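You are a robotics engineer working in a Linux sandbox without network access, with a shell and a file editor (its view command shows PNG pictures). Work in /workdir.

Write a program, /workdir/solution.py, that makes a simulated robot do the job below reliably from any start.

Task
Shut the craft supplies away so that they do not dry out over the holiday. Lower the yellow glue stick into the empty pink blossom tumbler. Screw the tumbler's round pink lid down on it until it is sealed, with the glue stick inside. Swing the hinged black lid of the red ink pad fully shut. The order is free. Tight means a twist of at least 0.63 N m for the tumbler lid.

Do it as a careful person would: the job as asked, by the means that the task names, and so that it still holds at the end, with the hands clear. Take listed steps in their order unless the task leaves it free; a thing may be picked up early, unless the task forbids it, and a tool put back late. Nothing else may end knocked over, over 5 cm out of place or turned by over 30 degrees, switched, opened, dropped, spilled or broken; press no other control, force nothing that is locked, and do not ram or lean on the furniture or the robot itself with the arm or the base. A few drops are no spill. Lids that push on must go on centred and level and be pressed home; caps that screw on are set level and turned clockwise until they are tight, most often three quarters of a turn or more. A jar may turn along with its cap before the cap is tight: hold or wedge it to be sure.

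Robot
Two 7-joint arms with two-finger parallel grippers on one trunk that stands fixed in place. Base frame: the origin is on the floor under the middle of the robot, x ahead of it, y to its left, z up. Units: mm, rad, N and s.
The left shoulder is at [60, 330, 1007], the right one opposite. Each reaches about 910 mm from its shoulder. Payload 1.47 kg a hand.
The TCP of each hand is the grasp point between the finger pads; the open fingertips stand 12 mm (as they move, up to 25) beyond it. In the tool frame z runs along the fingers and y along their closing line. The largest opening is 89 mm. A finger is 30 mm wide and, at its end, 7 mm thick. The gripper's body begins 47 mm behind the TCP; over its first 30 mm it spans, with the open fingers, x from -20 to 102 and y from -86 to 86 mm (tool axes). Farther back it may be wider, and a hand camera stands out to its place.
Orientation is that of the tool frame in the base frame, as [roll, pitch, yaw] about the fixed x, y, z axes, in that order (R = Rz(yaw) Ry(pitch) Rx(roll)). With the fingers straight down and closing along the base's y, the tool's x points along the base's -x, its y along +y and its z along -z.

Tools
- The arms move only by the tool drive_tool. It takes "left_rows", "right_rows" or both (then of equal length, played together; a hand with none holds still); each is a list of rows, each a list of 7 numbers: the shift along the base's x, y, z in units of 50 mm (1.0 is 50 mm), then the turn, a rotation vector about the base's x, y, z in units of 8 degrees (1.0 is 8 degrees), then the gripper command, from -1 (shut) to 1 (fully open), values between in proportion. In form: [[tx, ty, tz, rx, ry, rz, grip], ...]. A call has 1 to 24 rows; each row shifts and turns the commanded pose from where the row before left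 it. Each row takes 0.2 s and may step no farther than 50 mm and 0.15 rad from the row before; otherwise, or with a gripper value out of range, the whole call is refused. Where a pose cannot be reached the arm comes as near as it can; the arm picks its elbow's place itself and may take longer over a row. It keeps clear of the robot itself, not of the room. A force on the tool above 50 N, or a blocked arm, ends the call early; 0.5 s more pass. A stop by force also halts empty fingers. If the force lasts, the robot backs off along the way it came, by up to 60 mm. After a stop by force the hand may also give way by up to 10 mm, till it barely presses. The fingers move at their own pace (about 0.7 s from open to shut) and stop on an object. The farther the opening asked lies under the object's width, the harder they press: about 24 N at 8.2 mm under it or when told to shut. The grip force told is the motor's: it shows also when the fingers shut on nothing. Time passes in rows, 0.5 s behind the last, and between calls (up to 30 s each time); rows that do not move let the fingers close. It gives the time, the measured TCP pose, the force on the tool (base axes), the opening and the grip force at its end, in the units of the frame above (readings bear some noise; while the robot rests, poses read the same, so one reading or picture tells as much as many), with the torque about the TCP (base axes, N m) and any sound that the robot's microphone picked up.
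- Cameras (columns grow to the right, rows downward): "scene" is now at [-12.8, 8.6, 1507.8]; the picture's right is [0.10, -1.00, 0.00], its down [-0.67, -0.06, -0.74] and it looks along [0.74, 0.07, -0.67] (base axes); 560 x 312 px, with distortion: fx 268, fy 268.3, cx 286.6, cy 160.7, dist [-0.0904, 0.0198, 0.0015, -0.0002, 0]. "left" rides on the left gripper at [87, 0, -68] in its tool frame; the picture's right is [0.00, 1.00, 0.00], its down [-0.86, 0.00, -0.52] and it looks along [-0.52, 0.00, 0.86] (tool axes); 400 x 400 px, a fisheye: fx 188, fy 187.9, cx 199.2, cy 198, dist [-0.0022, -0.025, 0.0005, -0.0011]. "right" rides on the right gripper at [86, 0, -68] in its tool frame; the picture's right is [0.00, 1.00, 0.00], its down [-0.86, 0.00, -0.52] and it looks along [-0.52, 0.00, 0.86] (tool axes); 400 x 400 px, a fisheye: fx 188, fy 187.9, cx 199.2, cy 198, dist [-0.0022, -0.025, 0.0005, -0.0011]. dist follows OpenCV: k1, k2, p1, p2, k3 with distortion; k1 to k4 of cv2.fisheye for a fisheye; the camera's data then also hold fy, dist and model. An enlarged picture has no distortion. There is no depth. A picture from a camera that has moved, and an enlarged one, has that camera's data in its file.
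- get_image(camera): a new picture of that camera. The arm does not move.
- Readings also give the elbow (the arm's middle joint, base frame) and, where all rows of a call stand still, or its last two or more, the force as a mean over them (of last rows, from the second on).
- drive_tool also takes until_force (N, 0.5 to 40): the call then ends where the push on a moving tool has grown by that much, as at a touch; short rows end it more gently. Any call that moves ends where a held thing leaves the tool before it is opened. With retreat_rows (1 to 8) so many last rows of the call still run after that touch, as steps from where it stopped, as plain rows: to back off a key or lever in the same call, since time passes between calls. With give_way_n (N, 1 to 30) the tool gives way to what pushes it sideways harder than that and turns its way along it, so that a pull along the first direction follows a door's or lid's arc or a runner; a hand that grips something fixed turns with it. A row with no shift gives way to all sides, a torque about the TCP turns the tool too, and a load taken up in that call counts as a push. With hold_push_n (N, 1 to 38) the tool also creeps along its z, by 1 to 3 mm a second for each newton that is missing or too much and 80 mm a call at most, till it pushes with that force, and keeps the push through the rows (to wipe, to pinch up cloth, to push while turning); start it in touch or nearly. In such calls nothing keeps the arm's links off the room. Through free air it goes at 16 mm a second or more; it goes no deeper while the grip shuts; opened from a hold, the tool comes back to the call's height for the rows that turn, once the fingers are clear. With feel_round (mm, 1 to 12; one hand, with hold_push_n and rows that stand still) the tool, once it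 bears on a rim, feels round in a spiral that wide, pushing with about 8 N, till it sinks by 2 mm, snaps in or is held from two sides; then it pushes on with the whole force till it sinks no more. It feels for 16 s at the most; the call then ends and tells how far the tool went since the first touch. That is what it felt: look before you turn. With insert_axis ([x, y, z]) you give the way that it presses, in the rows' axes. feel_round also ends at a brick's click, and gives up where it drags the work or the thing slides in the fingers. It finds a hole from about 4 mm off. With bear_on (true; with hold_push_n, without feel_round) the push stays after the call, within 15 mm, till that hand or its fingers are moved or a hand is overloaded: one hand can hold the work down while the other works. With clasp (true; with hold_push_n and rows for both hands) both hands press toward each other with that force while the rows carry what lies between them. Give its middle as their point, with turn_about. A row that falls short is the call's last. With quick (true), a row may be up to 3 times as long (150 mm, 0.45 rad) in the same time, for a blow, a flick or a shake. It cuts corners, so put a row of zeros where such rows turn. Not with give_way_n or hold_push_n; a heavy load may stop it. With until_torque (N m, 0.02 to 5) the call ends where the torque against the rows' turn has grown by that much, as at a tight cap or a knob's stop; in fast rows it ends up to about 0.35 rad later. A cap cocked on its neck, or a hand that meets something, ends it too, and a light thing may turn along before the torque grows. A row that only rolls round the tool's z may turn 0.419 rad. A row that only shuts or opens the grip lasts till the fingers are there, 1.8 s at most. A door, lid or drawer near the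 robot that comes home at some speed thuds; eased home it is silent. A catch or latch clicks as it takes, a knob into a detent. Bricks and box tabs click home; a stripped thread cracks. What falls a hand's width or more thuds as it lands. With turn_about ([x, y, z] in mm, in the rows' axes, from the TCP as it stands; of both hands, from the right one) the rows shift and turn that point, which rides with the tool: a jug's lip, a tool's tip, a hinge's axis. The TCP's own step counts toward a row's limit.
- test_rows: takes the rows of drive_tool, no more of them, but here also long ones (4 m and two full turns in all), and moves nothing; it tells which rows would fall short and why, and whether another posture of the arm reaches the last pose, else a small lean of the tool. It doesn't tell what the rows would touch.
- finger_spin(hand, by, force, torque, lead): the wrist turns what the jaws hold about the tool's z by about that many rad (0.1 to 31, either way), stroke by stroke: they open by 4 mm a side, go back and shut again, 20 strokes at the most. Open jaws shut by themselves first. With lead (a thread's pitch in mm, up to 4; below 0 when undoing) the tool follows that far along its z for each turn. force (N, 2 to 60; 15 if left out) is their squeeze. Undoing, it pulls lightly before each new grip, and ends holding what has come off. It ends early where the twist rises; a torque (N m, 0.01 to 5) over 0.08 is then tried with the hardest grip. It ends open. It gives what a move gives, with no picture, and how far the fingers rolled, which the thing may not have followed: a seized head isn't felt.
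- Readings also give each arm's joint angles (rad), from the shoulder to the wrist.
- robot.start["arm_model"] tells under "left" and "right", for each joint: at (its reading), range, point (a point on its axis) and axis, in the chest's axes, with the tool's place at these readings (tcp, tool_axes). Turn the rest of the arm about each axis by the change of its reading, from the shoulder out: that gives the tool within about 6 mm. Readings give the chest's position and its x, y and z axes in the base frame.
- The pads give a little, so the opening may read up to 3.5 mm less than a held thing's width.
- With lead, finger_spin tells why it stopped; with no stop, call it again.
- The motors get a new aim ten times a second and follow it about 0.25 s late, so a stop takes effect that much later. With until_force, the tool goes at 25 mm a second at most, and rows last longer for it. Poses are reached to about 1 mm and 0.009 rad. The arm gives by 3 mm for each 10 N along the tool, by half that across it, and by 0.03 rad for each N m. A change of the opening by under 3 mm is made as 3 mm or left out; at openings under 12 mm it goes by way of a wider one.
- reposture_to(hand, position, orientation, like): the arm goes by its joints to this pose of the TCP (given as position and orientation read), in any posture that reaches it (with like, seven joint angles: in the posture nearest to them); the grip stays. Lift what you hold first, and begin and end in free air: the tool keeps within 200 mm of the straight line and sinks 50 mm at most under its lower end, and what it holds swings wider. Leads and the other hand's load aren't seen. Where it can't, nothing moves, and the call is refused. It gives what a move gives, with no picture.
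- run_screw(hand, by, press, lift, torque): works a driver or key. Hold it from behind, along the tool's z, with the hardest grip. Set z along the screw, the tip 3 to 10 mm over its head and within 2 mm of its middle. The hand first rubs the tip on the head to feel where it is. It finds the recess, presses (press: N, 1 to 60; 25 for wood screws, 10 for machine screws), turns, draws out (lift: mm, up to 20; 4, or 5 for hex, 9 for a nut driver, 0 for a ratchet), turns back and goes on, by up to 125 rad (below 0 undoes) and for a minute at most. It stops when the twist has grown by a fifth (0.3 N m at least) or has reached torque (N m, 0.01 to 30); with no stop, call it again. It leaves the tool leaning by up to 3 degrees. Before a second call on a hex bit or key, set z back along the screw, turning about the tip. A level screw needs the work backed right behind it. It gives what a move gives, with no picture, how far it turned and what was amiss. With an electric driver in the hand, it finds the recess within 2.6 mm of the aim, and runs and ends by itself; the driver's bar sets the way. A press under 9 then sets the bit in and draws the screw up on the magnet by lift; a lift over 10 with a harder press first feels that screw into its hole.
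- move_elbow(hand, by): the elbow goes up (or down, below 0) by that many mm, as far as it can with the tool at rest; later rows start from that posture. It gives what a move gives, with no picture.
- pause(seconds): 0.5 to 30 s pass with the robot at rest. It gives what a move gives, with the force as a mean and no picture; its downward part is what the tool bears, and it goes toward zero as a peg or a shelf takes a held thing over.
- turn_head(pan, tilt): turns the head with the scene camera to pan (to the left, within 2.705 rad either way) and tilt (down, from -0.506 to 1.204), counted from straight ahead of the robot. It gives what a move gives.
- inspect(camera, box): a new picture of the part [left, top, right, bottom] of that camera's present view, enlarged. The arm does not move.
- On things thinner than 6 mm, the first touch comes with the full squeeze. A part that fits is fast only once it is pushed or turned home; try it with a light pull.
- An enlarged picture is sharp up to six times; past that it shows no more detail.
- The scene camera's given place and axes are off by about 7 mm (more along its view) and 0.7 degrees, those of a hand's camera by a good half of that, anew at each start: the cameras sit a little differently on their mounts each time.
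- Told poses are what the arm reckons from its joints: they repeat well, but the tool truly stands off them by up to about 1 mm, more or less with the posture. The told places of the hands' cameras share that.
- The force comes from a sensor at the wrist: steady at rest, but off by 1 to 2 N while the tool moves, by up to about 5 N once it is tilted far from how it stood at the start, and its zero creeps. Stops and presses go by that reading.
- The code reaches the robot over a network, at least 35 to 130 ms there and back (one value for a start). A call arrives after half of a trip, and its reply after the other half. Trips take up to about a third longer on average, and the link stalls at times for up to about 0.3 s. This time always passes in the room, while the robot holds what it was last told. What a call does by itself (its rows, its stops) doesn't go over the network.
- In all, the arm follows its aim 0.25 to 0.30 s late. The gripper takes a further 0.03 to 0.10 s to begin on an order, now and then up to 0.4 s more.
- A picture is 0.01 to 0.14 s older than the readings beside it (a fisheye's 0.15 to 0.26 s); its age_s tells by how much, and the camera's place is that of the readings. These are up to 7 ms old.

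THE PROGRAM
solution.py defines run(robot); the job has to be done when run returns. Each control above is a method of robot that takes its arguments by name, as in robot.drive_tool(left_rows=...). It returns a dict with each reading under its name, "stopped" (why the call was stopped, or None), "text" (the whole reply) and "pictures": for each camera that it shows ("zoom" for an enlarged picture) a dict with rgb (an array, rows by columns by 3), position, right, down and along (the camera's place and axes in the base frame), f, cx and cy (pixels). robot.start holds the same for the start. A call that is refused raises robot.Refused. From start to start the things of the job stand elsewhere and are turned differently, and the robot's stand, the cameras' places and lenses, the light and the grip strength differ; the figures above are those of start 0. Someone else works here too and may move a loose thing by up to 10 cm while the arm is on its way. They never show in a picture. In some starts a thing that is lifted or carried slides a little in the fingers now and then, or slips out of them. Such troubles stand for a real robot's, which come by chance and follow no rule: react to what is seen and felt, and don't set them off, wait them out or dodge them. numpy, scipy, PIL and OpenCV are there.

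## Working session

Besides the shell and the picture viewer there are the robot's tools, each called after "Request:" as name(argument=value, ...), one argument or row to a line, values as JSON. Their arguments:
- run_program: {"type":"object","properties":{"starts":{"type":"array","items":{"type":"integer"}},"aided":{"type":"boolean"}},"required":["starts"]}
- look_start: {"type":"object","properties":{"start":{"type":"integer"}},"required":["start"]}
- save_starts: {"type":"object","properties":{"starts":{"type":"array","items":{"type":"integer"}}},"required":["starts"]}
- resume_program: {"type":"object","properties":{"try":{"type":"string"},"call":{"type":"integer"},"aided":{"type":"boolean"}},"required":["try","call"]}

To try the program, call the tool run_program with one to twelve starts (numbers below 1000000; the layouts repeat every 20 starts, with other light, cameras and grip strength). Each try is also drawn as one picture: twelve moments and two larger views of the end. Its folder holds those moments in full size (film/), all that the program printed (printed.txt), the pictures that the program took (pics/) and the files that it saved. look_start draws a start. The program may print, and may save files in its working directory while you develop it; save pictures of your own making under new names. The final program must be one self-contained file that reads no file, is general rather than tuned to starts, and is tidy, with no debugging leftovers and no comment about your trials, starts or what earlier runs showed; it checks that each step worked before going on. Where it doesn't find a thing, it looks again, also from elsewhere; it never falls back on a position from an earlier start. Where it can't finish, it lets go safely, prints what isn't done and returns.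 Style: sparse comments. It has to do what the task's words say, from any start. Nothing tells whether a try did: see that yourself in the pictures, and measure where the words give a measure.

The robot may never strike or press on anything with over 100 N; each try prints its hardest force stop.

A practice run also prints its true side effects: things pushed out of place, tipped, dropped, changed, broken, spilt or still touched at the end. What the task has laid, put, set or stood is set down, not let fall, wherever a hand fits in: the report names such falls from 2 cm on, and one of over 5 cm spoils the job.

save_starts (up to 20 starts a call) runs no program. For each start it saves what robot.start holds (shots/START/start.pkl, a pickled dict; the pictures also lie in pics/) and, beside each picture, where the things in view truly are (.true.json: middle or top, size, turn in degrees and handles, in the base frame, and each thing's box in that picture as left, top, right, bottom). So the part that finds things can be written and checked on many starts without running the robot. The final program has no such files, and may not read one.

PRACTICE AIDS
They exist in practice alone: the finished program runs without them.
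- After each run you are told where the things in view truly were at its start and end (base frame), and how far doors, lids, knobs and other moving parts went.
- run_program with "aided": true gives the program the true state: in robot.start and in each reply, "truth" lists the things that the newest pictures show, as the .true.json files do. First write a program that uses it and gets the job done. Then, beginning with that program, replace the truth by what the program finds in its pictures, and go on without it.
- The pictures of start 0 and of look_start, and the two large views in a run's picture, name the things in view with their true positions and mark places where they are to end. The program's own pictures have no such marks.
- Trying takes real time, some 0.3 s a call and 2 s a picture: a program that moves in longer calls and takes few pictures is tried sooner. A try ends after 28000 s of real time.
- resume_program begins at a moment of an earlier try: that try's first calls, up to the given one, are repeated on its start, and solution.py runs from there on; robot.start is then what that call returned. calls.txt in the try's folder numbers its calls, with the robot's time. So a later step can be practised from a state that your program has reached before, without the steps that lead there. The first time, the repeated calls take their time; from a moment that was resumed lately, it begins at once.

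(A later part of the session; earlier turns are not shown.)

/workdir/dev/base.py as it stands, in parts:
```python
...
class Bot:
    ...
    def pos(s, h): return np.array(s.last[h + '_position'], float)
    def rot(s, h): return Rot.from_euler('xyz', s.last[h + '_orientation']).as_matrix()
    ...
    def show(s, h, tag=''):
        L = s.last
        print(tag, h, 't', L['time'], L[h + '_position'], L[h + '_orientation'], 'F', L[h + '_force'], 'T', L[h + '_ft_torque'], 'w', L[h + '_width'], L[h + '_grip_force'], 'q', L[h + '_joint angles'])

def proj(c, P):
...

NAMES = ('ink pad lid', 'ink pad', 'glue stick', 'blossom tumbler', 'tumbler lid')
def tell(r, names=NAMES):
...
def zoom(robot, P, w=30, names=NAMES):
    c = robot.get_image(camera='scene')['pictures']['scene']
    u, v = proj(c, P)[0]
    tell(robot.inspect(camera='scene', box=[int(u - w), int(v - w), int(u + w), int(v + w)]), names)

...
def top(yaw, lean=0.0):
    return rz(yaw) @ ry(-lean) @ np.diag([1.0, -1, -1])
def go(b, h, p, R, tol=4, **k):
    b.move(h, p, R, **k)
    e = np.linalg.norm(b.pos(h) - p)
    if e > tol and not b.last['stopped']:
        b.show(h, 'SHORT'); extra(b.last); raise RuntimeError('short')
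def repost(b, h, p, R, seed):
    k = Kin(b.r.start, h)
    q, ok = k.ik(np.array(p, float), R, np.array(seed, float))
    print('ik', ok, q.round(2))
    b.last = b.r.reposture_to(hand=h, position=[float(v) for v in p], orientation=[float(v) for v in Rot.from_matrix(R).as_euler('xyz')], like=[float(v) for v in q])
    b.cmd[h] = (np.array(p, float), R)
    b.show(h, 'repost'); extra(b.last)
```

```bash
cd /workdir; D=$(ls -d runs/* | tail -1); cut -c1-135 $D/printed.txt | grep -v "joints allow"
```

```text
open right t 86.7 [640.7, -99.0, 888.0] [-3.141, 0.002, -2.274] F [-0.1, 0.0, 0.2] T [0.02, 0.01, -0.01] w 88.7 0.0 q [0.681, 0.634, -0
     blossom tumbler [640.0, -100.0, 811.0] None -91.0 0 [740.0, 882.0]
     tumbler lid [640.0, -100.0, 880.0] None -18.0 0 [869.0, 892.0]
back right t 88.8 [640.8, -99.9, 884.6] [3.14, -0.004, -0.32] F [-0.2, 0.1, 0.2] T [-0.01, -0.03, -0.01] w 88.7 0.0 q [0.424, 0.599, -0
     blossom tumbler [640.0, -100.0, 811.0] None -91.0 0 [740.0, 882.0]
     tumbler lid [640.0, -100.0, 880.0] None -18.0 0 [869.0, 892.0]
back right t 91.0 [640.6, -100.4, 884.4] [-3.14, -0.003, 1.636] F [-0.1, 0.2, 0.0] T [-0.01, -0.01, -0.01] w 88.7 0.1 q [0.159, 0.618, 
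     blossom tumbler [640.0, -100.0, 811.0] None -91.0 0 [740.0, 882.0]
     tumbler lid [640.0, -100.0, 880.0] None -17.0 0 [869.0, 892.0]
shut right t 92.6 [640.4, -100.0, 884.9] [3.14, -0.004, 1.635] F [-0.5, 0.1, 2.3] T [-0.01, 0.07, 0.0] w 86.7 28.0 q [0.161, 0.614, 0.2
     blossom tumbler [640.0, -99.0, 811.0] None -91.0 0 [740.0, 882.0]
     tumbler lid [640.0, -99.0, 880.0] None -17.0 0 [869.0, 892.0]
0 right t 94.4 [640.3, -99.7, 885.2] [3.14, -0.003, 1.218] F [-2.3, -1.2, 5.7] T [-0.05, 0.14, 0.08] w 86.7 28.3 q [0.215, 0.606, 0.218
     blossom tumbler [640.0, -99.0, 811.0] None -91.0 0 [740.0, 882.0]
     tumbler lid [640.0, -99.0, 880.0] None -41.0 0 [869.0, 892.0]
1 right t 96.3 [640.1, -99.6, 884.9] [3.14, -0.005, 0.801] F [-2.0, -0.7, 5.6] T [-0.03, 0.09, 0.23] w 86.7 28.0 q [0.269, 0.599, 0.145
     blossom tumbler [640.0, -99.0, 811.0] None -91.0 0 [740.0, 882.0]
     tumbler lid [640.0, -99.0, 880.0] None -65.0 0 [868.0, 891.0]
2 right t 97.5 [639.8, -99.7, 884.8] [3.14, -0.005, 0.67] F [-1.3, -0.5, 2.0] T [-0.01, -0.04, -0.57] w 86.7 28.1 q [0.286, 0.595, 0.12
   | stopped in row 4 (right hand): the torque grew by the amount asked; the commanded pose is now the measured one
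     blossom tumbler [640.0, -100.0, 811.0] None -91.0 0 [740.0, 882.0]
     tumbler lid [640.0, -100.0, 880.0] None -72.0 0 [868.0, 891.0]
0 right t 98.6 [639.6, -99.6, 884.6] [3.14, -0.005, 0.654] F [0.7, 0.1, 0.1] T [0.01, 0.06, -0.05] w 86.7 28.0 q [0.29, 0.595, 0.119, 1
 left t 98.6 [635.7, -98.3, 796.0] [1.953, -1.571, 0.927] F [-0.6, 0.5, 0.0] T [0.04, -0.21, 0.07] w 70.5 27.7 q [0.649, 0.929, 0.159, 
     blossom tumbler [640.0, -100.0, 811.0] None -92.0 0 [740.0, 882.0]
     tumbler lid [640.0, -100.0, 880.0] None -73.0 0 [868.0, 891.0]
1 right t 99.6 [639.5, -99.6, 884.6] [3.14, -0.005, 0.635] F [0.1, -0.3, 0.3] T [-0.04, -0.02, 0.48] w 86.7 28.1 q [0.291, 0.595, 0.115
 left t 99.6 [635.6, -98.2, 796.0] [-0.75, -1.571, -2.669] F [0.1, 0.5, 0.4] T [0.05, -0.05, -0.51] w 70.5 27.7 q [0.648, 0.925, 0.154,
     blossom tumbler [640.0, -100.0, 811.0] None -93.0 0 [740.0, 882.0]
     tumbler lid [640.0, -100.0, 880.0] None -74.0 0 [868.0, 891.0]
2 right t 100.7 [639.9, -99.3, 884.6] [3.14, -0.003, 0.607] F [-0.8, -0.2, 0.1] T [-0.02, -0.05, 0.65] w 86.7 28.0 q [0.295, 0.597, 0.1
 left t 100.7 [636.1, -98.0, 796.0] [-1.784, -1.571, -1.639] F [1.0, 0.9, 0.5] T [0.01, 0.05, -0.66] w 70.5 26.5 q [0.646, 0.925, 0.154
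     blossom tumbler [640.0, -99.0, 811.0] None -93.0 0 [740.0, 882.0]
     tumbler lid [640.0, -99.0, 880.0] None -76.0 0 [868.0, 891.0]
3 right t 101.7 [639.7, -99.3, 884.6] [3.14, -0.005, 0.573] F [-0.5, -0.1, 0.2] T [-0.04, -0.02, 0.72] w 86.7 28.0 q [0.3, 0.595, 0.105
 left t 101.7 [636.1, -98.1, 796.0] [1.787, -1.57, 1.072] F [1.4, 1.1, 0.3] T [0.01, 0.03, -0.73] w 70.5 27.4 q [0.646, 0.925, 0.152, 1
     blossom tumbler [640.0, -99.0, 811.0] None -94.0 0 [740.0, 882.0]
     tumbler lid [640.0, -99.0, 880.0] None -78.0 0 [868.0, 891.0]
4 right t 102.8 [639.5, -99.4, 884.6] [3.14, -0.003, 0.539] F [-0.4, -0.4, 0.1] T [0.01, -0.01, 0.78] w 86.7 27.9 q [0.304, 0.593, 0.09
 left t 102.8 [636.0, -98.2, 796.0] [1.546, -1.571, 1.311] F [1.4, 1.0, 0.5] T [0.03, 0.02, -0.78] w 70.5 27.0 q [0.646, 0.923, 0.152, 
     blossom tumbler [640.0, -99.0, 811.0] None -94.0 0 [740.0, 882.0]
     tumbler lid [640.0, -99.0, 880.0] None -80.0 0 [868.0, 891.0]
5 right t 103.8 [639.7, -99.1, 884.6] [3.14, -0.002, 0.505] F [-1.0, -0.7, 0.0] T [0.03, -0.01, 0.81] w 86.7 27.6 q [0.309, 0.597, 0.09
 left t 103.8 [636.3, -97.9, 796.1] [-2.08, -1.571, -1.349] F [1.8, 1.3, 0.4] T [0.01, 0.01, -0.82] w 70.5 27.3 q [0.644, 0.923, 0.152,
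     blossom tumbler [640.0, -99.0, 811.0] None -94.0 0 [740.0, 882.0]
     tumbler lid [640.0, -99.0, 880.0] None -82.0 0 [868.0, 891.0]
6 right t 104.9 [639.4, -98.9, 884.7] [3.14, -0.002, 0.476] F [-1.3, -0.5, 0.1] T [-0.02, -0.05, 0.9] w 86.7 28.1 q [0.314, 0.595, 0.08
 left t 104.9 [636.3, -97.9, 796.1] [-1.644, -1.571, -1.787] F [2.3, 1.4, 0.5] T [0.05, 0.02, -0.9] w 70.5 27.3 q [0.644, 0.923, 0.15, 
     blossom tumbler [640.0, -99.0, 811.0] None -95.0 0 [740.0, 882.0]
     tumbler lid [640.0, -99.0, 880.0] None -84.0 0 [868.0, 891.0]
7 right t 106.0 [639.6, -99.0, 884.7] [3.14, -0.003, 0.44] F [-1.8, -0.3, 0.0] T [-0.01, 0.04, 0.98] w 86.7 28.0 q [0.318, 0.595, 0.082
 left t 106.0 [636.5, -98.0, 796.1] [-2.125, -1.57, -1.307] F [2.8, 1.2, 0.3] T [0.04, 0.01, -0.99] w 70.8 27.8 q [0.644, 0.923, 0.15, 
     blossom tumbler [640.0, -99.0, 811.0] None -96.0 0 [740.0, 882.0]
     tumbler lid [640.0, -99.0, 880.0] None -86.0 0 [868.0, 891.0]
8 right t 107.0 [639.9, -99.0, 884.8] [3.141, 0.0, 0.41] F [-3.0, -0.3, 0.6] T [-0.03, 0.09, 1.05] w 86.7 28.1 q [0.321, 0.599, 0.077, 
 left t 107.0 [636.8, -98.0, 796.2] [0.52, -1.571, 2.33] F [3.3, 1.2, 0.3] T [0.04, 0.08, -1.04] w 70.8 27.5 q [0.642, 0.922, 0.15, 1.7
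     blossom tumbler [640.0, -99.0, 811.0] None -96.0 0 [740.0, 883.0]
     tumbler lid [640.0, -99.0, 880.0] None -87.0 0 [868.0, 892.0]
9 right t 108.1 [639.8, -99.5, 884.7] [-3.14, -0.005, 0.365] F [-2.1, 0.2, 0.3] T [0.01, 0.04, 0.88] w 86.7 28.2 q [0.325, 0.593, 0.07,
 left t 108.1 [636.1, -98.3, 795.9] [-3.089, -1.57, -0.342] F [2.2, 0.7, 0.1] T [0.0, 0.03, -0.89] w 71.3 27.8 q [0.644, 0.923, 0.152, 
     blossom tumbler [640.0, -100.0, 811.0] None -99.0 0 [740.0, 882.0]
     tumbler lid [640.0, -100.0, 880.0] None -90.0 0 [868.0, 891.0]
10 right t 109.1 [639.6, -99.4, 884.6] [-3.14, -0.007, 0.333] F [-0.7, 0.0, 0.0] T [0.03, 0.0, 0.77] w 86.7 27.3 q [0.33, 0.592, 0.065,
 left t 109.1 [636.0, -98.1, 795.8] [-2.45, -1.571, -0.978] F [1.5, 0.8, 0.1] T [0.01, 0.02, -0.82] w 71.6 27.9 q [0.646, 0.923, 0.152,
     blossom tumbler [640.0, -99.0, 811.0] None -100.0 0 [740.0, 882.0]
     tumbler lid [640.0, -100.0, 880.0] None -92.0 0 [868.0, 891.0]
11 right t 110.2 [639.4, -99.3, 884.6] [-3.14, -0.007, 0.29] F [-1.0, -0.1, 0.3] T [-0.02, 0.0, 0.7] w 86.7 27.7 q [0.337, 0.592, 0.056
 left t 110.2 [636.0, -98.1, 795.6] [-2.147, -1.571, -1.278] F [1.3, 0.9, 0.0] T [0.01, -0.02, -0.7] w 71.9 27.9 q [0.646, 0.925, 0.154
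     blossom tumbler [640.0, -99.0, 811.0] None -103.0 0 [740.0, 882.0]
     tumbler lid [640.0, -99.0, 880.0] None -94.0 0 [868.0, 891.0]
12 right t 111.2 [639.9, -99.2, 884.7] [3.142, -0.003, 0.255] F [-0.7, -0.4, 0.1] T [0.0, -0.01, 0.61] w 86.7 28.0 q [0.34, 0.595, 0.05
 left t 111.2 [636.1, -98.0, 795.6] [-2.934, -1.571, -0.489] F [1.4, 1.0, 0.0] T [-0.01, 0.0, -0.63] w 71.9 27.7 q [0.646, 0.925, 0.154
     blossom tumbler [640.0, -99.0, 811.0] None -105.0 0 [740.0, 882.0]
     tumbler lid [641.0, -99.0, 880.0] None -96.0 0 [868.0, 892.0]
13 right t 112.3 [639.4, -99.0, 884.7] [-3.142, -0.002, 0.218] F [-1.2, -0.3, 0.4] T [0.02, 0.01, 0.57] w 86.7 28.1 q [0.346, 0.593, 0.
 left t 112.3 [636.2, -98.0, 795.6] [0.236, -1.571, 2.627] F [1.7, 0.8, 0.0] T [-0.01, 0.02, -0.56] w 71.9 28.3 q [0.646, 0.927, 0.154,
     blossom tumbler [640.0, -99.0, 811.0] None -107.0 0 [740.0, 883.0]
     tumbler lid [640.0, -99.0, 880.0] None -98.0 0 [868.0, 892.0]
     blossom tumbler [640.0, -99.0, 811.0] None -107.0 0 [740.0, 883.0]
     tumbler lid [640.0, -99.0, 880.0] None -98.0 0 [868.0, 892.0]
```

```bash
cd /workdir; cat dev/base.py > solution.py; cat >> solution.py <<'EOF'

SH = {'left': np.array([60, 330.]), 'right': np.array([60, -330.])}
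def run(robot):
    b = Bot(robot); log = []; known = {}
    def note(r):
        for t in r.get('truth', []): known[t['name']] = t
    def snap(tag, cam, box=None):
        r = robot.get_image(camera=cam) if box is None else robot.inspect(camera=cam, box=box)
        note(r)
        log.append(dict(tag=tag, cam=cam, pic=list(r['pictures'].values())[0], truth=dict(known), pose={h: (b.pos(h), b.rot(h)) for h in SH}))
        return log[-1]['pic']
    note(robot.start)
    repost(b, 'left', [620, 400, 1080], top(0), [0, 0.4, 0, 1.4, 0, 1.2, 0])
    repost(b, 'right', [620, -400, 1080], top(0), [0, 0.4, 0, 1.4, 0, 1.2, 0])
    robot.turn_head(pan=0.0, tilt=0.85)
    c = snap('wide', 'scene')
    u, v = proj(c, [680, 0, 780])[0]
    snap('zoom', 'scene', [int(u - 125), int(v - 70), int(u + 125), int(v + 70)])
    T = np.array(known['blossom tumbler']['centre'][:2])
    def bearing(h, p): d = p[:2] - SH[h]; return np.arctan2(d[1], d[0]), np.linalg.norm(d)
    h = 'right'
    C = np.array([min(T[0] - 30, 660), -330 if T[1] > -120 else -380])
    for k, (yaw, lean, dx, dy) in enumerate([(0, 0, 0, 0), (0, 0.55, 20, 0), (-1.5, 0, 0, 0), (0, -0.35, -70, 0), (1.3, 0, -30, 70), (2.6, 0, 0, 0)]):
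        go(b, h, [C[0] + dx, C[1] + dy, 920], top(yaw, lean)); b.show(h)
        snap(f'cal{k}', h)
        snap(f'calz{k}', h, [80, 40, 320, 280])
    def hover(h, p, z, yaw=0.0):
        a, d = bearing(h, p)
        lean = float(np.clip((d - 660) / 230, 0, 0.7))
        R = top(a + yaw, lean)
        go(b, h, np.r_[b.pos(h)[:2], 950] , None)
        tgt = np.r_[p, z]
        go(b, h, np.r_[(tgt - 50 * R[:, 2])[:2], 950], R); go(b, h, tgt - 50 * R[:, 2], R)
    hover(h, np.array(known.get('tumbler lid', {'centre': T + [-40, -150]})['centre'][:2]), 775, 0.0)
    snap('lid', h); snap('lidz', h, [80, 80, 320, 320])
    hover(h, np.array(known['blossom tumbler']['centre'][:2]), 894)
    snap('rim', h); snap('rimz', h, [80, 80, 320, 320])
    go(b, h, [620, -400, 1050], top(0))
    h = 'left'
    hover(h, np.array(known['glue stick']['centre'][:2]), 860)
    snap('stick', h); snap('stickz', h, [80, 80, 320, 320])
    hover(h, np.array(known['ink pad lid']['centre'][:2]) - [20, 0], 850)
    snap('pad', h); snap('padz', h, [80, 80, 320, 320])
    go(b, h, [620, 400, 1050], top(0))
    snap('zoom2', 'scene', [int(u - 125), int(v - 70), int(u + 125), int(v + 70)])
    pickle.dump(dict(log=log, start={k: v for k, v in robot.start.items() if k != 'pictures'}), open('rec.pkl', 'wb'))
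EOF
sed -i 's/^    print(.ik., ok.*$//; s/^    b.show(h, .repost.); extra(b.last)$//' solution.py; sed -i 's/top(yaw, lean)); b.show(h)/top(yaw, lean))/' solution.py
```

```text
(no output)
```

Request:
run_program(
  starts=[0,3],
  aided=true,
)

```text
start 0: the program ran to its end; ended at 51 s after 46 calls; force stops 0; side effects: none; picture: runs/009_start0/film.png
truly, at the start (base frame, mm): glue stick middle [770.0, 20.0, 788.0], turned -90.0 degrees; tumbler top [790.0, -100.0, 744.0], turned -90.0 degrees; blossom tumbler middle [790.0, -100.0, 811.0], turned -90.0 degrees; ink pad lid middle [784.0, 150.0, 784.0], turned to 100.6 degrees (shut 0.0, open 180.0)
truly, at the end (base frame, mm): glue stick middle [770.0, 20.0, 788.0], turned -90.0 degrees; tumbler top [790.0, -100.0, 744.0], turned -90.0 degrees; blossom tumbler middle [790.0, -100.0, 811.0], turned -90.0 degrees; ink pad lid middle [784.0, 150.0, 784.0], turned to 100.6 degrees (shut 0.0, open 180.0); tumbler lid middle [750.0, -250.0, 751.0], turned -90.0 degrees; ink pad middle [734.0, 150.0, 747.0], turned -90.0 degrees; pale pink highlighter cap middle [944.0, -329.0, 745.0], turned -82.0 degrees; rose highlighter cap middle [941.0, -314.0, 746.0], turned -83.0 degrees
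truly, parts that move: ink pad lid turns from 0 (shut) to 180 (open) degrees: 100.6 at the start, 100.6 to 100.6 on the way, 100.6 at the end; blue wave pen clip turns from 0 (shut) to 12 (open) degrees: -0 at the start, -0 to -0 on the way, -0 at the end; left desk drawer slides from 0 (shut) to 330 (open) mm: 0 at the start, 0 to 0 on the way, 0 at the end; brown gel pen clip turns from 0 (shut) to 12 (open) degrees: -0 at the start, -0 to -0 on the way, -0 at the end; brown gel pen tip slides from 0 (shut) to 4 (open) mm: -0 at the start, -0 to -0 on the way, -0 at the end

start 3: the program ran to its end; ended at 50 s after 46 calls; force stops 0; side effects: none; picture: runs/009_start3/film.png
truly, at the start (base frame, mm): glue stick middle [620.0, 70.0, 788.0], turned -90.0 degrees; tumbler top [640.0, -50.0, 744.0], turned -90.0 degrees; blossom tumbler middle [640.0, -50.0, 811.0], turned -90.0 degrees; ink pad lid middle [634.0, 200.0, 784.0], turned to 100.6 degrees (shut 0.0, open 180.0); tumbler lid middle [600.0, -200.0, 751.0], turned -90.0 degrees
truly, at the end (base frame, mm): glue stick middle [620.0, 70.0, 788.0], turned -90.0 degrees; tumbler top [640.0, -50.0, 744.0], turned -90.0 degrees; blossom tumbler middle [640.0, -50.0, 811.0], turned -90.0 degrees; ink pad lid middle [634.0, 200.0, 784.0], turned to 100.6 degrees (shut 0.0, open 180.0); tumbler lid middle [600.0, -200.0, 751.0], turned -90.0 degrees; brown gel pen tip middle [771.0, -296.0, 746.0], slid to -0.0 (shut 0.0, open 4.0); ink pad middle [584.0, 200.0, 747.0], turned -90.0 degrees; pale pink highlighter cap middle [794.0, -279.0, 745.0], turned -82.0 degrees; lilac puffy sticker middle [765.0, 258.0, 741.0], turned -90.0 degrees; blossom notebook middle [834.0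, -396.0, 747.0], turned -81.0 degrees; rose highlighter cap middle [791.0, -264.0, 746.0], turned -83.0 degrees; rose puffy sticker middle [795.0, 282.0, 741.0], turned -90.0 degrees; raised right page middle [855.0, -527.0, 786.0], its own corners [[742.0, -483.0, 753.0], [764.0, -608.0, 802.0], [966.0, -577.0, 802.0], [948.0, -451.0, 753.0]], 96% lying open; sticker sheet middle [800.0, 270.0, 740.0], turned -90.0 degrees; coral felt pen cap middle [795.0, -245.0, 746.0], turned -87.0 degrees; blue wave pen middle [828.0, -299.0, 745.0], turned -84.0 degrees
truly, parts that move: ink pad lid turns from 0 (shut) to 180 (open) degrees: 100.6 at the start, 100.6 to 100.6 on the way, 100.6 at the end; notebook cover turns from 0 (shut) to 180 (open) degrees: 180 at the start, 180 to 180 on the way, 180 at the end; blue wave pen clip turns from 0 (shut) to 12 (open) degrees: -0 at the start, -0 to -0 on the way, -0 at the end; brown gel pen tip slides from 0 (shut) to 4 (open) mm: -0 at the start, -0 to -0 on the way, -0 at the end; brown gel pen clip turns from 0 (shut) to 12 (open) degrees: -0 at the start, -0 to -0 on the way, -0 at the end; left desk drawer slides from 0 (shut) to 330 (open) mm: 0 at the start, 0 to 0 on the way, 0 at the end
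```

```bash
cd /workdir; ls runs/009_start0 runs/010_start3; ls runs/009_start0/pics | tr '\n' ' '; ls
```

```text
runs/009_start0:
calls.txt
film
film.png
pics
printed.txt
rec.pkl
solution.py
000_left.json 000_left.png 000_right.json 000_right.png 000_scene.json 000_scene.png 005_scene.json 005_scene.png 006_zoom.json 006_zoom.png 008_right.json 008_right.png 009_zoom.json 009_zoom.png 011_right.json 011_right.png 012_zoom.json 012_zoom.png 015_right.json 015_right.png 016_zoom.json 016_zoom.png 018_right.json 018_right.png 019_zoom.json 019_zoom.png 022_right.json 022_right.png 023_zoom.json 023_zoom.png 025_right.json 025_right.png 026_zoom.json 026_zoom.png 031_right.json 031_right.png 032_zoom.json 032_zoom.png 037_right.json 037_right.png 038_zoom.json 038_zoom.png 044_left.json 044_left.png 045_zoom.json 045_zoom.png 050_left.json 050_left.png 051_zoom.json 051_zoom.png 053_zoom.json 053_zoom.png dev
pics
runs
shots
solution.py
start0ls: cannot access 'runs/010_start3': No such file or directory
```

Request:
run_program(
  starts=[21,28,11,14,38,47,52,66],
  aided=true,
)

```text
start 21: the program ran to its end; ended at 54 s after 46 calls; force stops 0; side effects: none; picture: runs/010_start21/film.png
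truly, at the start (base frame, mm): glue stick middle [770.0, -30.0, 788.0], turned -90.0 degrees; tumbler top [790.0, -150.0, 744.0], turned -90.0 degrees; blossom tumbler middle [790.0, -150.0, 811.0], turned -90.0 degrees; ink pad lid middle [784.0, 100.0, 784.0], turned to 100.6 degrees (shut 0.0, open 180.0)
truly, at the end (base frame, mm): glue stick middle [770.0, -30.0, 788.0], turned -90.0 degrees; tumbler top [776.0, -98.0, 744.0], turned -94.0 degrees; blossom tumbler middle [776.0, -98.0, 811.0], turned -94.0 degrees; ink pad lid middle [784.0, 100.0, 784.0], turned to 100.6 degrees (shut 0.0, open 180.0); tumbler lid middle [750.0, -300.0, 751.0], turned -90.0 degrees; rose highlighter cap middle [941.0, -364.0, 746.0], turned -83.0 degrees; ink pad middle [734.0, 100.0, 747.0], turned -90.0 degrees; pale pink highlighter cap middle [944.0, -379.0, 745.0], turned -82.0 degrees; coral felt pen cap middle [945.0, -345.0, 746.0], turned -87.0 degrees
truly, parts that move: ink pad lid turns from 0 (shut) to 180 (open) degrees: 100.6 at the start, 100.6 to 100.6 on the way, 100.6 at the end; brown gel pen tip slides from 0 (shut) to 4 (open) mm: -0 at the start, -0 to -0 on the way, -0 at the end; blue wave pen clip turns from 0 (shut) to 12 (open) degrees: -0 at the start, -0 to -0 on the way, -0 at the end; left desk drawer slides from 0 (shut) to 330 (open) mm: 0 at the start, 0 to 0 on the way, 0 at the end; brown gel pen clip turns from 0 (shut) to 12 (open) degrees: -0 at the start, -0 to -0 on the way, -0 at the end

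start 28: the program ran to its end; ended at 48 s after 46 calls; force stops 0; side effects: none; picture: runs/010_start28/film.png
truly, at the start (base frame, mm): glue stick middle [720.0, 170.0, 788.0], turned -90.0 degrees; tumbler top [740.0, 50.0, 744.0], turned -90.0 degrees; blossom tumbler middle [740.0, 50.0, 811.0], turned -90.0 degrees; ink pad lid middle [734.0, 300.0, 784.0], turned to 100.6 degrees (shut 0.0, open 180.0); ink pad middle [684.0, 300.0, 747.0], turned -90.0 degrees
truly, at the end (base frame, mm): glue stick middle [720.0, 170.0, 788.0], turned -90.0 degrees; tumbler top [789.0, 127.0, 744.0], turned -89.0 degrees; blossom tumbler middle [789.0, 127.0, 811.0], turned -89.0 degrees; ink pad lid middle [734.0, 300.0, 784.0], turned to 100.6 degrees (shut 0.0, open 180.0); ink pad middle [684.0, 300.0, 747.0], turned -90.0 degrees; lilac puffy sticker middle [865.0, 358.0, 741.0], turned -90.0 degrees; rose puffy sticker middle [895.0, 382.0, 741.0], turned -90.0 degrees; sticker sheet middle [900.0, 370.0, 740.0], turned -90.0 degrees; tumbler lid middle [700.0, -100.0, 751.0], turned -90.0 degrees; raised right page middle [955.0, -427.0, 786.0], its own corners [[843.0, -383.0, 753.0], [864.0, -508.0, 802.0], [1066.0, -476.0, 802.0], [1048.0, -351.0, 753.0]], 96% lying open; pale puffy sticker middle [925.0, 358.0, 741.0], turned -90.0 degrees; pink postcard middle [890.0, 230.0, 740.0], turned -95.0 degrees; blossom notebook middle [934.0, -296.0, 747.0], turned -81.0 degrees
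truly, parts that move: ink pad lid turns from 0 (shut) to 180 (open) degrees: 100.6 at the start, 100.6 to 100.6 on the way, 100.6 at the end; notebook cover turns from 0 (shut) to 180 (open) degrees: 180 at the start, 180 to 180 on the way, 180 at the end; blue wave pen clip turns from 0 (shut) to 12 (open) degrees: -0 at the start, -0 to -0 on the way, -0 at the end; brown gel pen clip turns from 0 (shut) to 12 (open) degrees: -0 at the start, -0 to -0 on the way, -0 at the end; brown gel pen tip slides from 0 (shut) to 4 (open) mm: -0 at the start, -0 to -0 on the way, -0 at the end; left desk drawer slides from 0 (shut) to 330 (open) mm: 0 at the start, 0 to 0 on the way, 0 at the end

start 11: the program ran to its end; ended at 48 s after 46 calls; force stops 0; side effects: none; picture: runs/010_start11/film.png
truly, at the start (base frame, mm): glue stick middle [770.0, 70.0, 788.0], turned -90.0 degrees; tumbler top [790.0, -50.0, 744.0], turned -90.0 degrees; blossom tumbler middle [790.0, -50.0, 811.0], turned -90.0 degrees; ink pad lid middle [784.0, 200.0, 784.0], turned to 100.6 degrees (shut 0.0, open 180.0)
truly, at the end (base frame, mm): glue stick middle [770.0, 70.0, 788.0], turned -90.0 degrees; tumbler top [861.0, -110.0, 744.0], turned -90.0 degrees; blossom tumbler middle [861.0, -110.0, 811.0], turned -90.0 degrees; ink pad lid middle [784.0, 200.0, 784.0], turned to 100.6 degrees (shut 0.0, open 180.0); tumbler lid middle [750.0, -200.0, 751.0], turned -90.0 degrees; ink pad middle [734.0, 200.0, 747.0], turned -90.0 degrees; lilac puffy sticker middle [915.0, 258.0, 741.0], turned -90.0 degrees
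truly, parts that move: ink pad lid turns from 0 (shut) to 180 (open) degrees: 100.6 at the start, 100.6 to 100.6 on the way, 100.6 at the end; blue wave pen clip turns from 0 (shut) to 12 (open) degrees: -0 at the start, -0 to -0 on the way, -0 at the end; notebook cover turns from 0 (shut) to 180 (open) degrees: 180 at the start, 180 to 180 on the way, 180 at the end; brown gel pen clip turns from 0 (shut) to 12 (open) degrees: -0 at the start, -0 to -0 on the way, -0 at the end; brown gel pen tip slides from 0 (shut) to 4 (open) mm: -0 at the start, -0 to -0 on the way, -0 at the end; left desk drawer slides from 0 (shut) to 330 (open) mm: 0 at the start, 0 to 0 on the way, 0 at the end

start 14: the program ran to its end; ended at 47 s after 46 calls; force stops 0; side effects: none; picture: runs/010_start14/film.png
truly, at the start (base frame, mm): glue stick middle [570.0, 120.0, 788.0], turned -90.0 degrees; blossom tumbler middle [590.0, 0.0, 811.0], turned -90.0 degrees; ink pad lid middle [584.0, 250.0, 784.0], turned to 100.6 degrees (shut 0.0, open 180.0); tumbler lid middle [550.0, -150.0, 751.0], turned -90.0 degrees
truly, at the end (base frame, mm): glue stick middle [570.0, 120.0, 788.0], turned -90.0 degrees; tumbler top [590.0, 0.0, 744.0], turned -90.0 degrees; blossom tumbler middle [590.0, 0.0, 811.0], turned -90.0 degrees; ink pad lid middle [584.0, 250.0, 784.0], turned to 100.6 degrees (shut 0.0, open 180.0); raised right page middle [805.0, -477.0, 786.0], its own corners [[693.0, -433.0, 753.0], [714.0, -558.0, 802.0], [916.0, -527.0, 802.0], [898.0, -401.0, 753.0]], 96% lying open; lilac puffy sticker middle [715.0, 308.0, 741.0], turned -90.0 degrees; rose puffy sticker middle [745.0, 332.0, 741.0], turned -90.0 degrees; sticker sheet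 middle [750.0, 320.0, 740.0], turned -90.0 degrees; ink pad middle [534.0, 250.0, 747.0], turned -90.0 degrees; blossom notebook middle [784.0, -346.0, 747.0], turned -81.0 degrees; brown gel pen tip middle [721.0, -246.0, 746.0], slid to -0.0 (shut 0.0, open 4.0); pale puffy sticker middle [775.0, 308.0, 741.0], turned -90.0 degrees; pale pink highlighter cap middle [744.0, -229.0, 745.0], turned -82.0 degrees; notebook cover middle [806.0, -493.0, 742.0], turned to 180.0 degrees (shut 0.0, open 180.0); brown felt pen cap middle [788.0, -677.0, 861.0], turned -12.0 degrees; rose highlighter cap middle [741.0, -214.0, 746.0], turned -83.0 degrees
truly, parts that move: ink pad lid turns from 0 (shut) to 180 (open) degrees: 100.6 at the start, 100.6 to 100.6 on the way, 100.6 at the end; notebook cover turns from 0 (shut) to 180 (open) degrees: 180 at the start, 180 to 180 on the way, 180 at the end; brown gel pen tip slides from 0 (shut) to 4 (open) mm: -0 at the start, -0 to -0 on the way, -0 at the end; brown gel pen clip turns from 0 (shut) to 12 (open) degrees: -0 at the start, -0 to -0 on the way, -0 at the end; blue wave pen clip turns from 0 (shut) to 12 (open) degrees: -0 at the start, -0 to -0 on the way, -0 at the end; left desk drawer slides from 0 (shut) to 330 (open) mm: 0 at the start, 0 to 0 on the way, 0 at the end

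start 38: the program ran to its end; ended at 48 s after 46 calls; force stops 0; side effects: none; picture: runs/010_start38/film.png
truly, at the start (base frame, mm): glue stick middle [570.0, -30.0, 788.0], turned -90.0 degrees; tumbler top [590.0, -150.0, 744.0], turned -90.0 degrees; blossom tumbler middle [590.0, -150.0, 811.0], turned -90.0 degrees; ink pad lid middle [584.0, 100.0, 784.0], turned to 100.6 degrees (shut 0.0, open 180.0); ink pad middle [534.0, 100.0, 747.0], turned -90.0 degrees
truly, at the end (base frame, mm): glue stick middle [570.0, -30.0, 788.0], turned -90.0 degrees; tumbler top [590.0, -150.0, 744.0], turned -90.0 degrees; blossom tumbler middle [590.0, -150.0, 811.0], turned -90.0 degrees; ink pad lid middle [584.0, 100.0, 784.0], turned to 100.6 degrees (shut 0.0, open 180.0); tumbler lid middle [550.0, -300.0, 751.0], turned -90.0 degrees; brown gel pen tip middle [721.0, -396.0, 746.0], slid to -0.0 (shut 0.0, open 4.0); pale pink highlighter cap middle [744.0, -379.0, 745.0], turned -82.0 degrees; rose highlighter cap middle [741.0, -364.0, 746.0], turned -83.0 degrees; coral felt pen cap middle [745.0, -345.0, 746.0], turned -87.0 degrees; blue wave pen middle [778.0, -399.0, 745.0], turned -84.0 degrees; brown gel pen middle [780.0, -387.0, 745.0], turned -81.0 degrees; blossom notebook middle [784.0, -496.0, 747.0], turned -81.0 degrees; rose highlighter middle [797.0, -357.0, 745.0], turned -83.0 degrees; pale pink highlighter middle [800.0, -372.0, 745.0], turned -82.0 degrees; brown gel pen clip middle [816.0, -385.0, 748.0], turned to -0.0 degrees (shut 0.0, open 12.0); kitchen scale tare button middle [894.0, 430.0, 819.0], slid to -0.0 (shut 0.0, open 2.0)
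truly, parts that move: ink pad lid turns from 0 (shut) to 180 (open) degrees: 100.6 at the start, 100.6 to 100.6 on the way, 100.6 at the end; brown gel pen tip slides from 0 (shut) to 4 (open) mm: -0 at the start, -0 to -0 on the way, -0 at the end; kitchen scale tare button slides from 0 (shut) to 2 (open) mm: -0 at the start, -0 to -0 on the way, -0 at the end; brown gel pen clip turns from 0 (shut) to 12 (open) degrees: -0 at the start, -0 to -0 on the way, -0 at the end; left desk drawer slides from 0 (shut) to 330 (open) mm: 0 at the start, 0 to 0 on the way, 0 at the end

start 47: the program ran to its end; ended at 50 s after 46 calls; force stops 0; side effects: none; picture: runs/010_start47/film.png
truly, at the start (base frame, mm): glue stick middle [670.0, -30.0, 788.0], turned -90.0 degrees; tumbler top [690.0, -150.0, 744.0], turned -90.0 degrees; blossom tumbler middle [690.0, -150.0, 811.0], turned -90.0 degrees; ink pad lid middle [684.0, 100.0, 784.0], turned to 100.6 degrees (shut 0.0, open 180.0)
truly, at the end (base frame, mm): glue stick middle [670.0, -30.0, 788.0], turned -90.0 degrees; tumbler top [690.0, -150.0, 744.0], turned -90.0 degrees; blossom tumbler middle [690.0, -150.0, 811.0], turned -90.0 degrees; ink pad lid middle [684.0, 100.0, 784.0], turned to 100.6 degrees (shut 0.0, open 180.0); tumbler lid middle [650.0, -300.0, 751.0], turned -90.0 degrees; brown gel pen tip middle [821.0, -396.0, 746.0], slid to -0.0 (shut 0.0, open 4.0); rose highlighter cap middle [841.0, -364.0, 746.0], turned -83.0 degrees; pale pink highlighter cap middle [844.0, -379.0, 745.0], turned -82.0 degrees; coral felt pen cap middle [845.0, -345.0, 746.0], turned -87.0 degrees; blue wave pen middle [878.0, -399.0, 745.0], turned -84.0 degrees; brown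 gel pen middle [880.0, -387.0, 745.0], turned -81.0 degrees; blossom notebook middle [884.0, -496.0, 747.0], turned -81.0 degrees; rose highlighter middle [897.0, -357.0, 745.0], turned -83.0 degrees; pale pink highlighter middle [900.0, -372.0, 745.0], turned -82.0 degrees; brown gel pen clip middle [916.0, -385.0, 748.0], turned to -0.0 degrees (shut 0.0, open 12.0); coral felt pen middle [901.0, -342.0, 745.0], turned -87.0 degrees
truly, parts that move: ink pad lid turns from 0 (shut) to 180 (open) degrees: 100.6 at the start, 100.6 to 100.6 on the way, 100.6 at the end; blue wave pen clip turns from 0 (shut) to 12 (open) degrees: -0 at the start, -0 to -0 on the way, -0 at the end; brown gel pen clip turns from 0 (shut) to 12 (open) degrees: -0 at the start, -0 to -0 on the way, -0 at the end; brown gel pen tip slides from 0 (shut) to 4 (open) mm: -0 at the start, -0 to -0 on the way, -0 at the end; left desk drawer slides from 0 (shut) to 330 (open) mm: 0 at the start, 0 to 0 on the way, 0 at the end; notebook cover turns from 0 (shut) to 180 (open) degrees: 180 at the start, 180 to 180 on the way, 180 at the end

start 52: the program ran to its end; ended at 52 s after 46 calls; force stops 0; side effects: none; picture: runs/010_start52/film.png
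truly, at the start (base frame, mm): glue stick middle [720.0, 20.0, 788.0], turned -90.0 degrees; tumbler top [740.0, -100.0, 744.0], turned -90.0 degrees; blossom tumbler middle [740.0, -100.0, 811.0], turned -90.0 degrees; ink pad lid middle [734.0, 150.0, 784.0], turned to 100.6 degrees (shut 0.0, open 180.0)
truly, at the end (base frame, mm): glue stick middle [720.0, 20.0, 788.0], turned -90.0 degrees; tumbler top [740.0, -100.0, 744.0], turned -90.0 degrees; blossom tumbler middle [740.0, -100.0, 811.0], turned -90.0 degrees; ink pad lid middle [734.0, 150.0, 784.0], turned to 100.6 degrees (shut 0.0, open 180.0); tumbler lid middle [700.0, -250.0, 751.0], turned -90.0 degrees; ink pad middle [684.0, 150.0, 747.0], turned -90.0 degrees; pale pink highlighter cap middle [894.0, -329.0, 745.0], turned -82.0 degrees; rose highlighter cap middle [891.0, -314.0, 746.0], turned -83.0 degrees; coral felt pen cap middle [895.0, -295.0, 746.0], turned -87.0 degrees; blue wave pen middle [928.0, -349.0, 745.0], turned -84.0 degrees; lilac puffy sticker middle [865.0, 208.0, 741.0], turned -90.0 degrees; blossom notebook middle [934.0, -446.0, 747.0], turned -81.0 degrees; brown gel pen middle [930.0, -337.0, 745.0], turned -81.0 degrees; rose puffy sticker middle [895.0, 232.0, 741.0], turned -90.0 degrees
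truly, parts that move: ink pad lid turns from 0 (shut) to 180 (open) degrees: 100.6 at the start, 100.6 to 100.6 on the way, 100.6 at the end; blue wave pen clip turns from 0 (shut) to 12 (open) degrees: -0 at the start, -0 to -0 on the way, -0 at the end; brown gel pen clip turns from 0 (shut) to 12 (open) degrees: -0 at the start, -0 to -0 on the way, -0 at the end; brown gel pen tip slides from 0 (shut) to 4 (open) mm: -0 at the start, -0 to -0 on the way, -0 at the end; left desk drawer slides from 0 (shut) to 330 (open) mm: 0 at the start, 0 to 0 on the way, 0 at the end

start 66: the program ran to its end; ended at 48 s after 46 calls; force stops 0; side effects: none; picture: runs/010_start66/film.png
truly, at the start (base frame, mm): glue stick middle [670.0, 70.0, 788.0], turned -90.0 degrees; blossom tumbler middle [690.0, -50.0, 811.0], turned -90.0 degrees; ink pad lid middle [684.0, 200.0, 784.0], turned to 100.6 degrees (shut 0.0, open 180.0)
truly, at the end (base frame, mm): glue stick middle [670.0, 70.0, 788.0], turned -90.0 degrees; tumbler top [634.0, -5.0, 744.0], turned -94.0 degrees; blossom tumbler middle [634.0, -5.0, 811.0], turned -94.0 degrees; ink pad lid middle [684.0, 200.0, 784.0], turned to 100.6 degrees (shut 0.0, open 180.0); tumbler lid middle [650.0, -200.0, 751.0], turned -90.0 degrees; ink pad middle [634.0, 200.0, 747.0], turned -90.0 degrees; brown gel pen tip middle [821.0, -296.0, 746.0], slid to -0.0 (shut 0.0, open 4.0); lilac puffy sticker middle [815.0, 258.0, 741.0], turned -90.0 degrees; pale pink highlighter cap middle [844.0, -279.0, 745.0], turned -82.0 degrees; rose highlighter cap middle [841.0, -264.0, 746.0], turned -83.0 degrees; rose puffy sticker middle [845.0, 282.0, 741.0], turned -90.0 degrees; blossom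 notebook middle [884.0, -396.0, 747.0], turned -81.0 degrees; coral felt pen cap middle [845.0, -245.0, 746.0], turned -87.0 degrees; sticker sheet middle [850.0, 270.0, 740.0], turned -90.0 degrees; raised right page middle [905.0, -527.0, 786.0], its own corners [[793.0, -483.0, 753.0], [814.0, -608.0, 802.0], [1016.0, -576.0, 802.0], [998.0, -451.0, 753.0]], 96% lying open; blue wave pen middle [878.0, -299.0, 745.0], turned -84.0 degrees
truly, parts that move: ink pad lid turns from 0 (shut) to 180 (open) degrees: 100.6 at the start, 100.6 to 100.6 on the way, 100.6 at the end; brown gel pen tip slides from 0 (shut) to 4 (open) mm: -0 at the start, -0 to -0 on the way, -0 at the end; brown gel pen clip turns from 0 (shut) to 12 (open) degrees: -0 at the start, -0 to -0 on the way, -0 at the end; blue wave pen clip turns from 0 (shut) to 12 (open) degrees: -0 at the start, -0 to -0 on the way, -0 at the end; left desk drawer slides from 0 (shut) to 330 (open) mm: 0 at the start, 0 to 0 on the way, 0 at the end; notebook cover turns from 0 (shut) to 180 (open) degrees: 180 at the start, 180 to 180 on the way, 180 at the end
```

```bash
cd /workdir; cat > dev/a.py <<'EOF'
import pickle,glob,cv2,numpy as np
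fs=sorted(glob.glob('runs/009*/rec.pkl')+glob.glob('runs/010*/rec.pkl'))
rows=[]
for f in fs:
    L=pickle.load(open(f,'rb'))['log']
    print(f,[(e['tag'],e['truth']['blossom tumbler']['centre'][:2]) for i,e in enumerate(L) if i==0 or e['truth']['blossom tumbler']['centre']!=L[i-1]['truth']['blossom tumbler']['centre']])
    D={e['tag']:e['pic']['rgb'] for e in L}
    rows.append(np.hstack([D['zoom']]+[cv2.resize(D[t],(312,312),interpolation=cv2.INTER_AREA) for t in ('lidz','rimz','stickz','padz')]))
cv2.imwrite('pics/a.png',np.vstack(rows[:5])[...,::-1]); cv2.imwrite('pics/b.png',np.vstack(rows[5:])[...,::-1])
EOF
python3 dev/a.py
```

```text
runs/009_start0/rec.pkl [('wide', [790.0, -100.0])]
runs/009_start3/rec.pkl [('wide', [640.0, -50.0])]
runs/010_start11/rec.pkl [('wide', [790.0, -50.0]), ('rim', [832.0, -85.0]), ('rimz', [839.0, -91.0]), ('stick', [861.0, -110.0])]
runs/010_start14/rec.pkl [('wide', [590.0, 0.0])]
runs/010_start21/rec.pkl [('wide', [790.0, -150.0]), ('rim', [776.0, -98.0])]
runs/010_start28/rec.pkl [('wide', [740.0, 50.0]), ('rim', [772.0, 100.0]), ('rimz', [772.0, 101.0]), ('stick', [789.0, 127.0])]
runs/010_start38/rec.pkl [('wide', [590.0, -150.0])]
runs/010_start47/rec.pkl [('wide', [690.0, -150.0])]
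runs/010_start52/rec.pkl [('wide', [740.0, -100.0])]
runs/010_start66/rec.pkl [('wide', [690.0, -50.0]), ('rim', [634.0, -5.0])]
```

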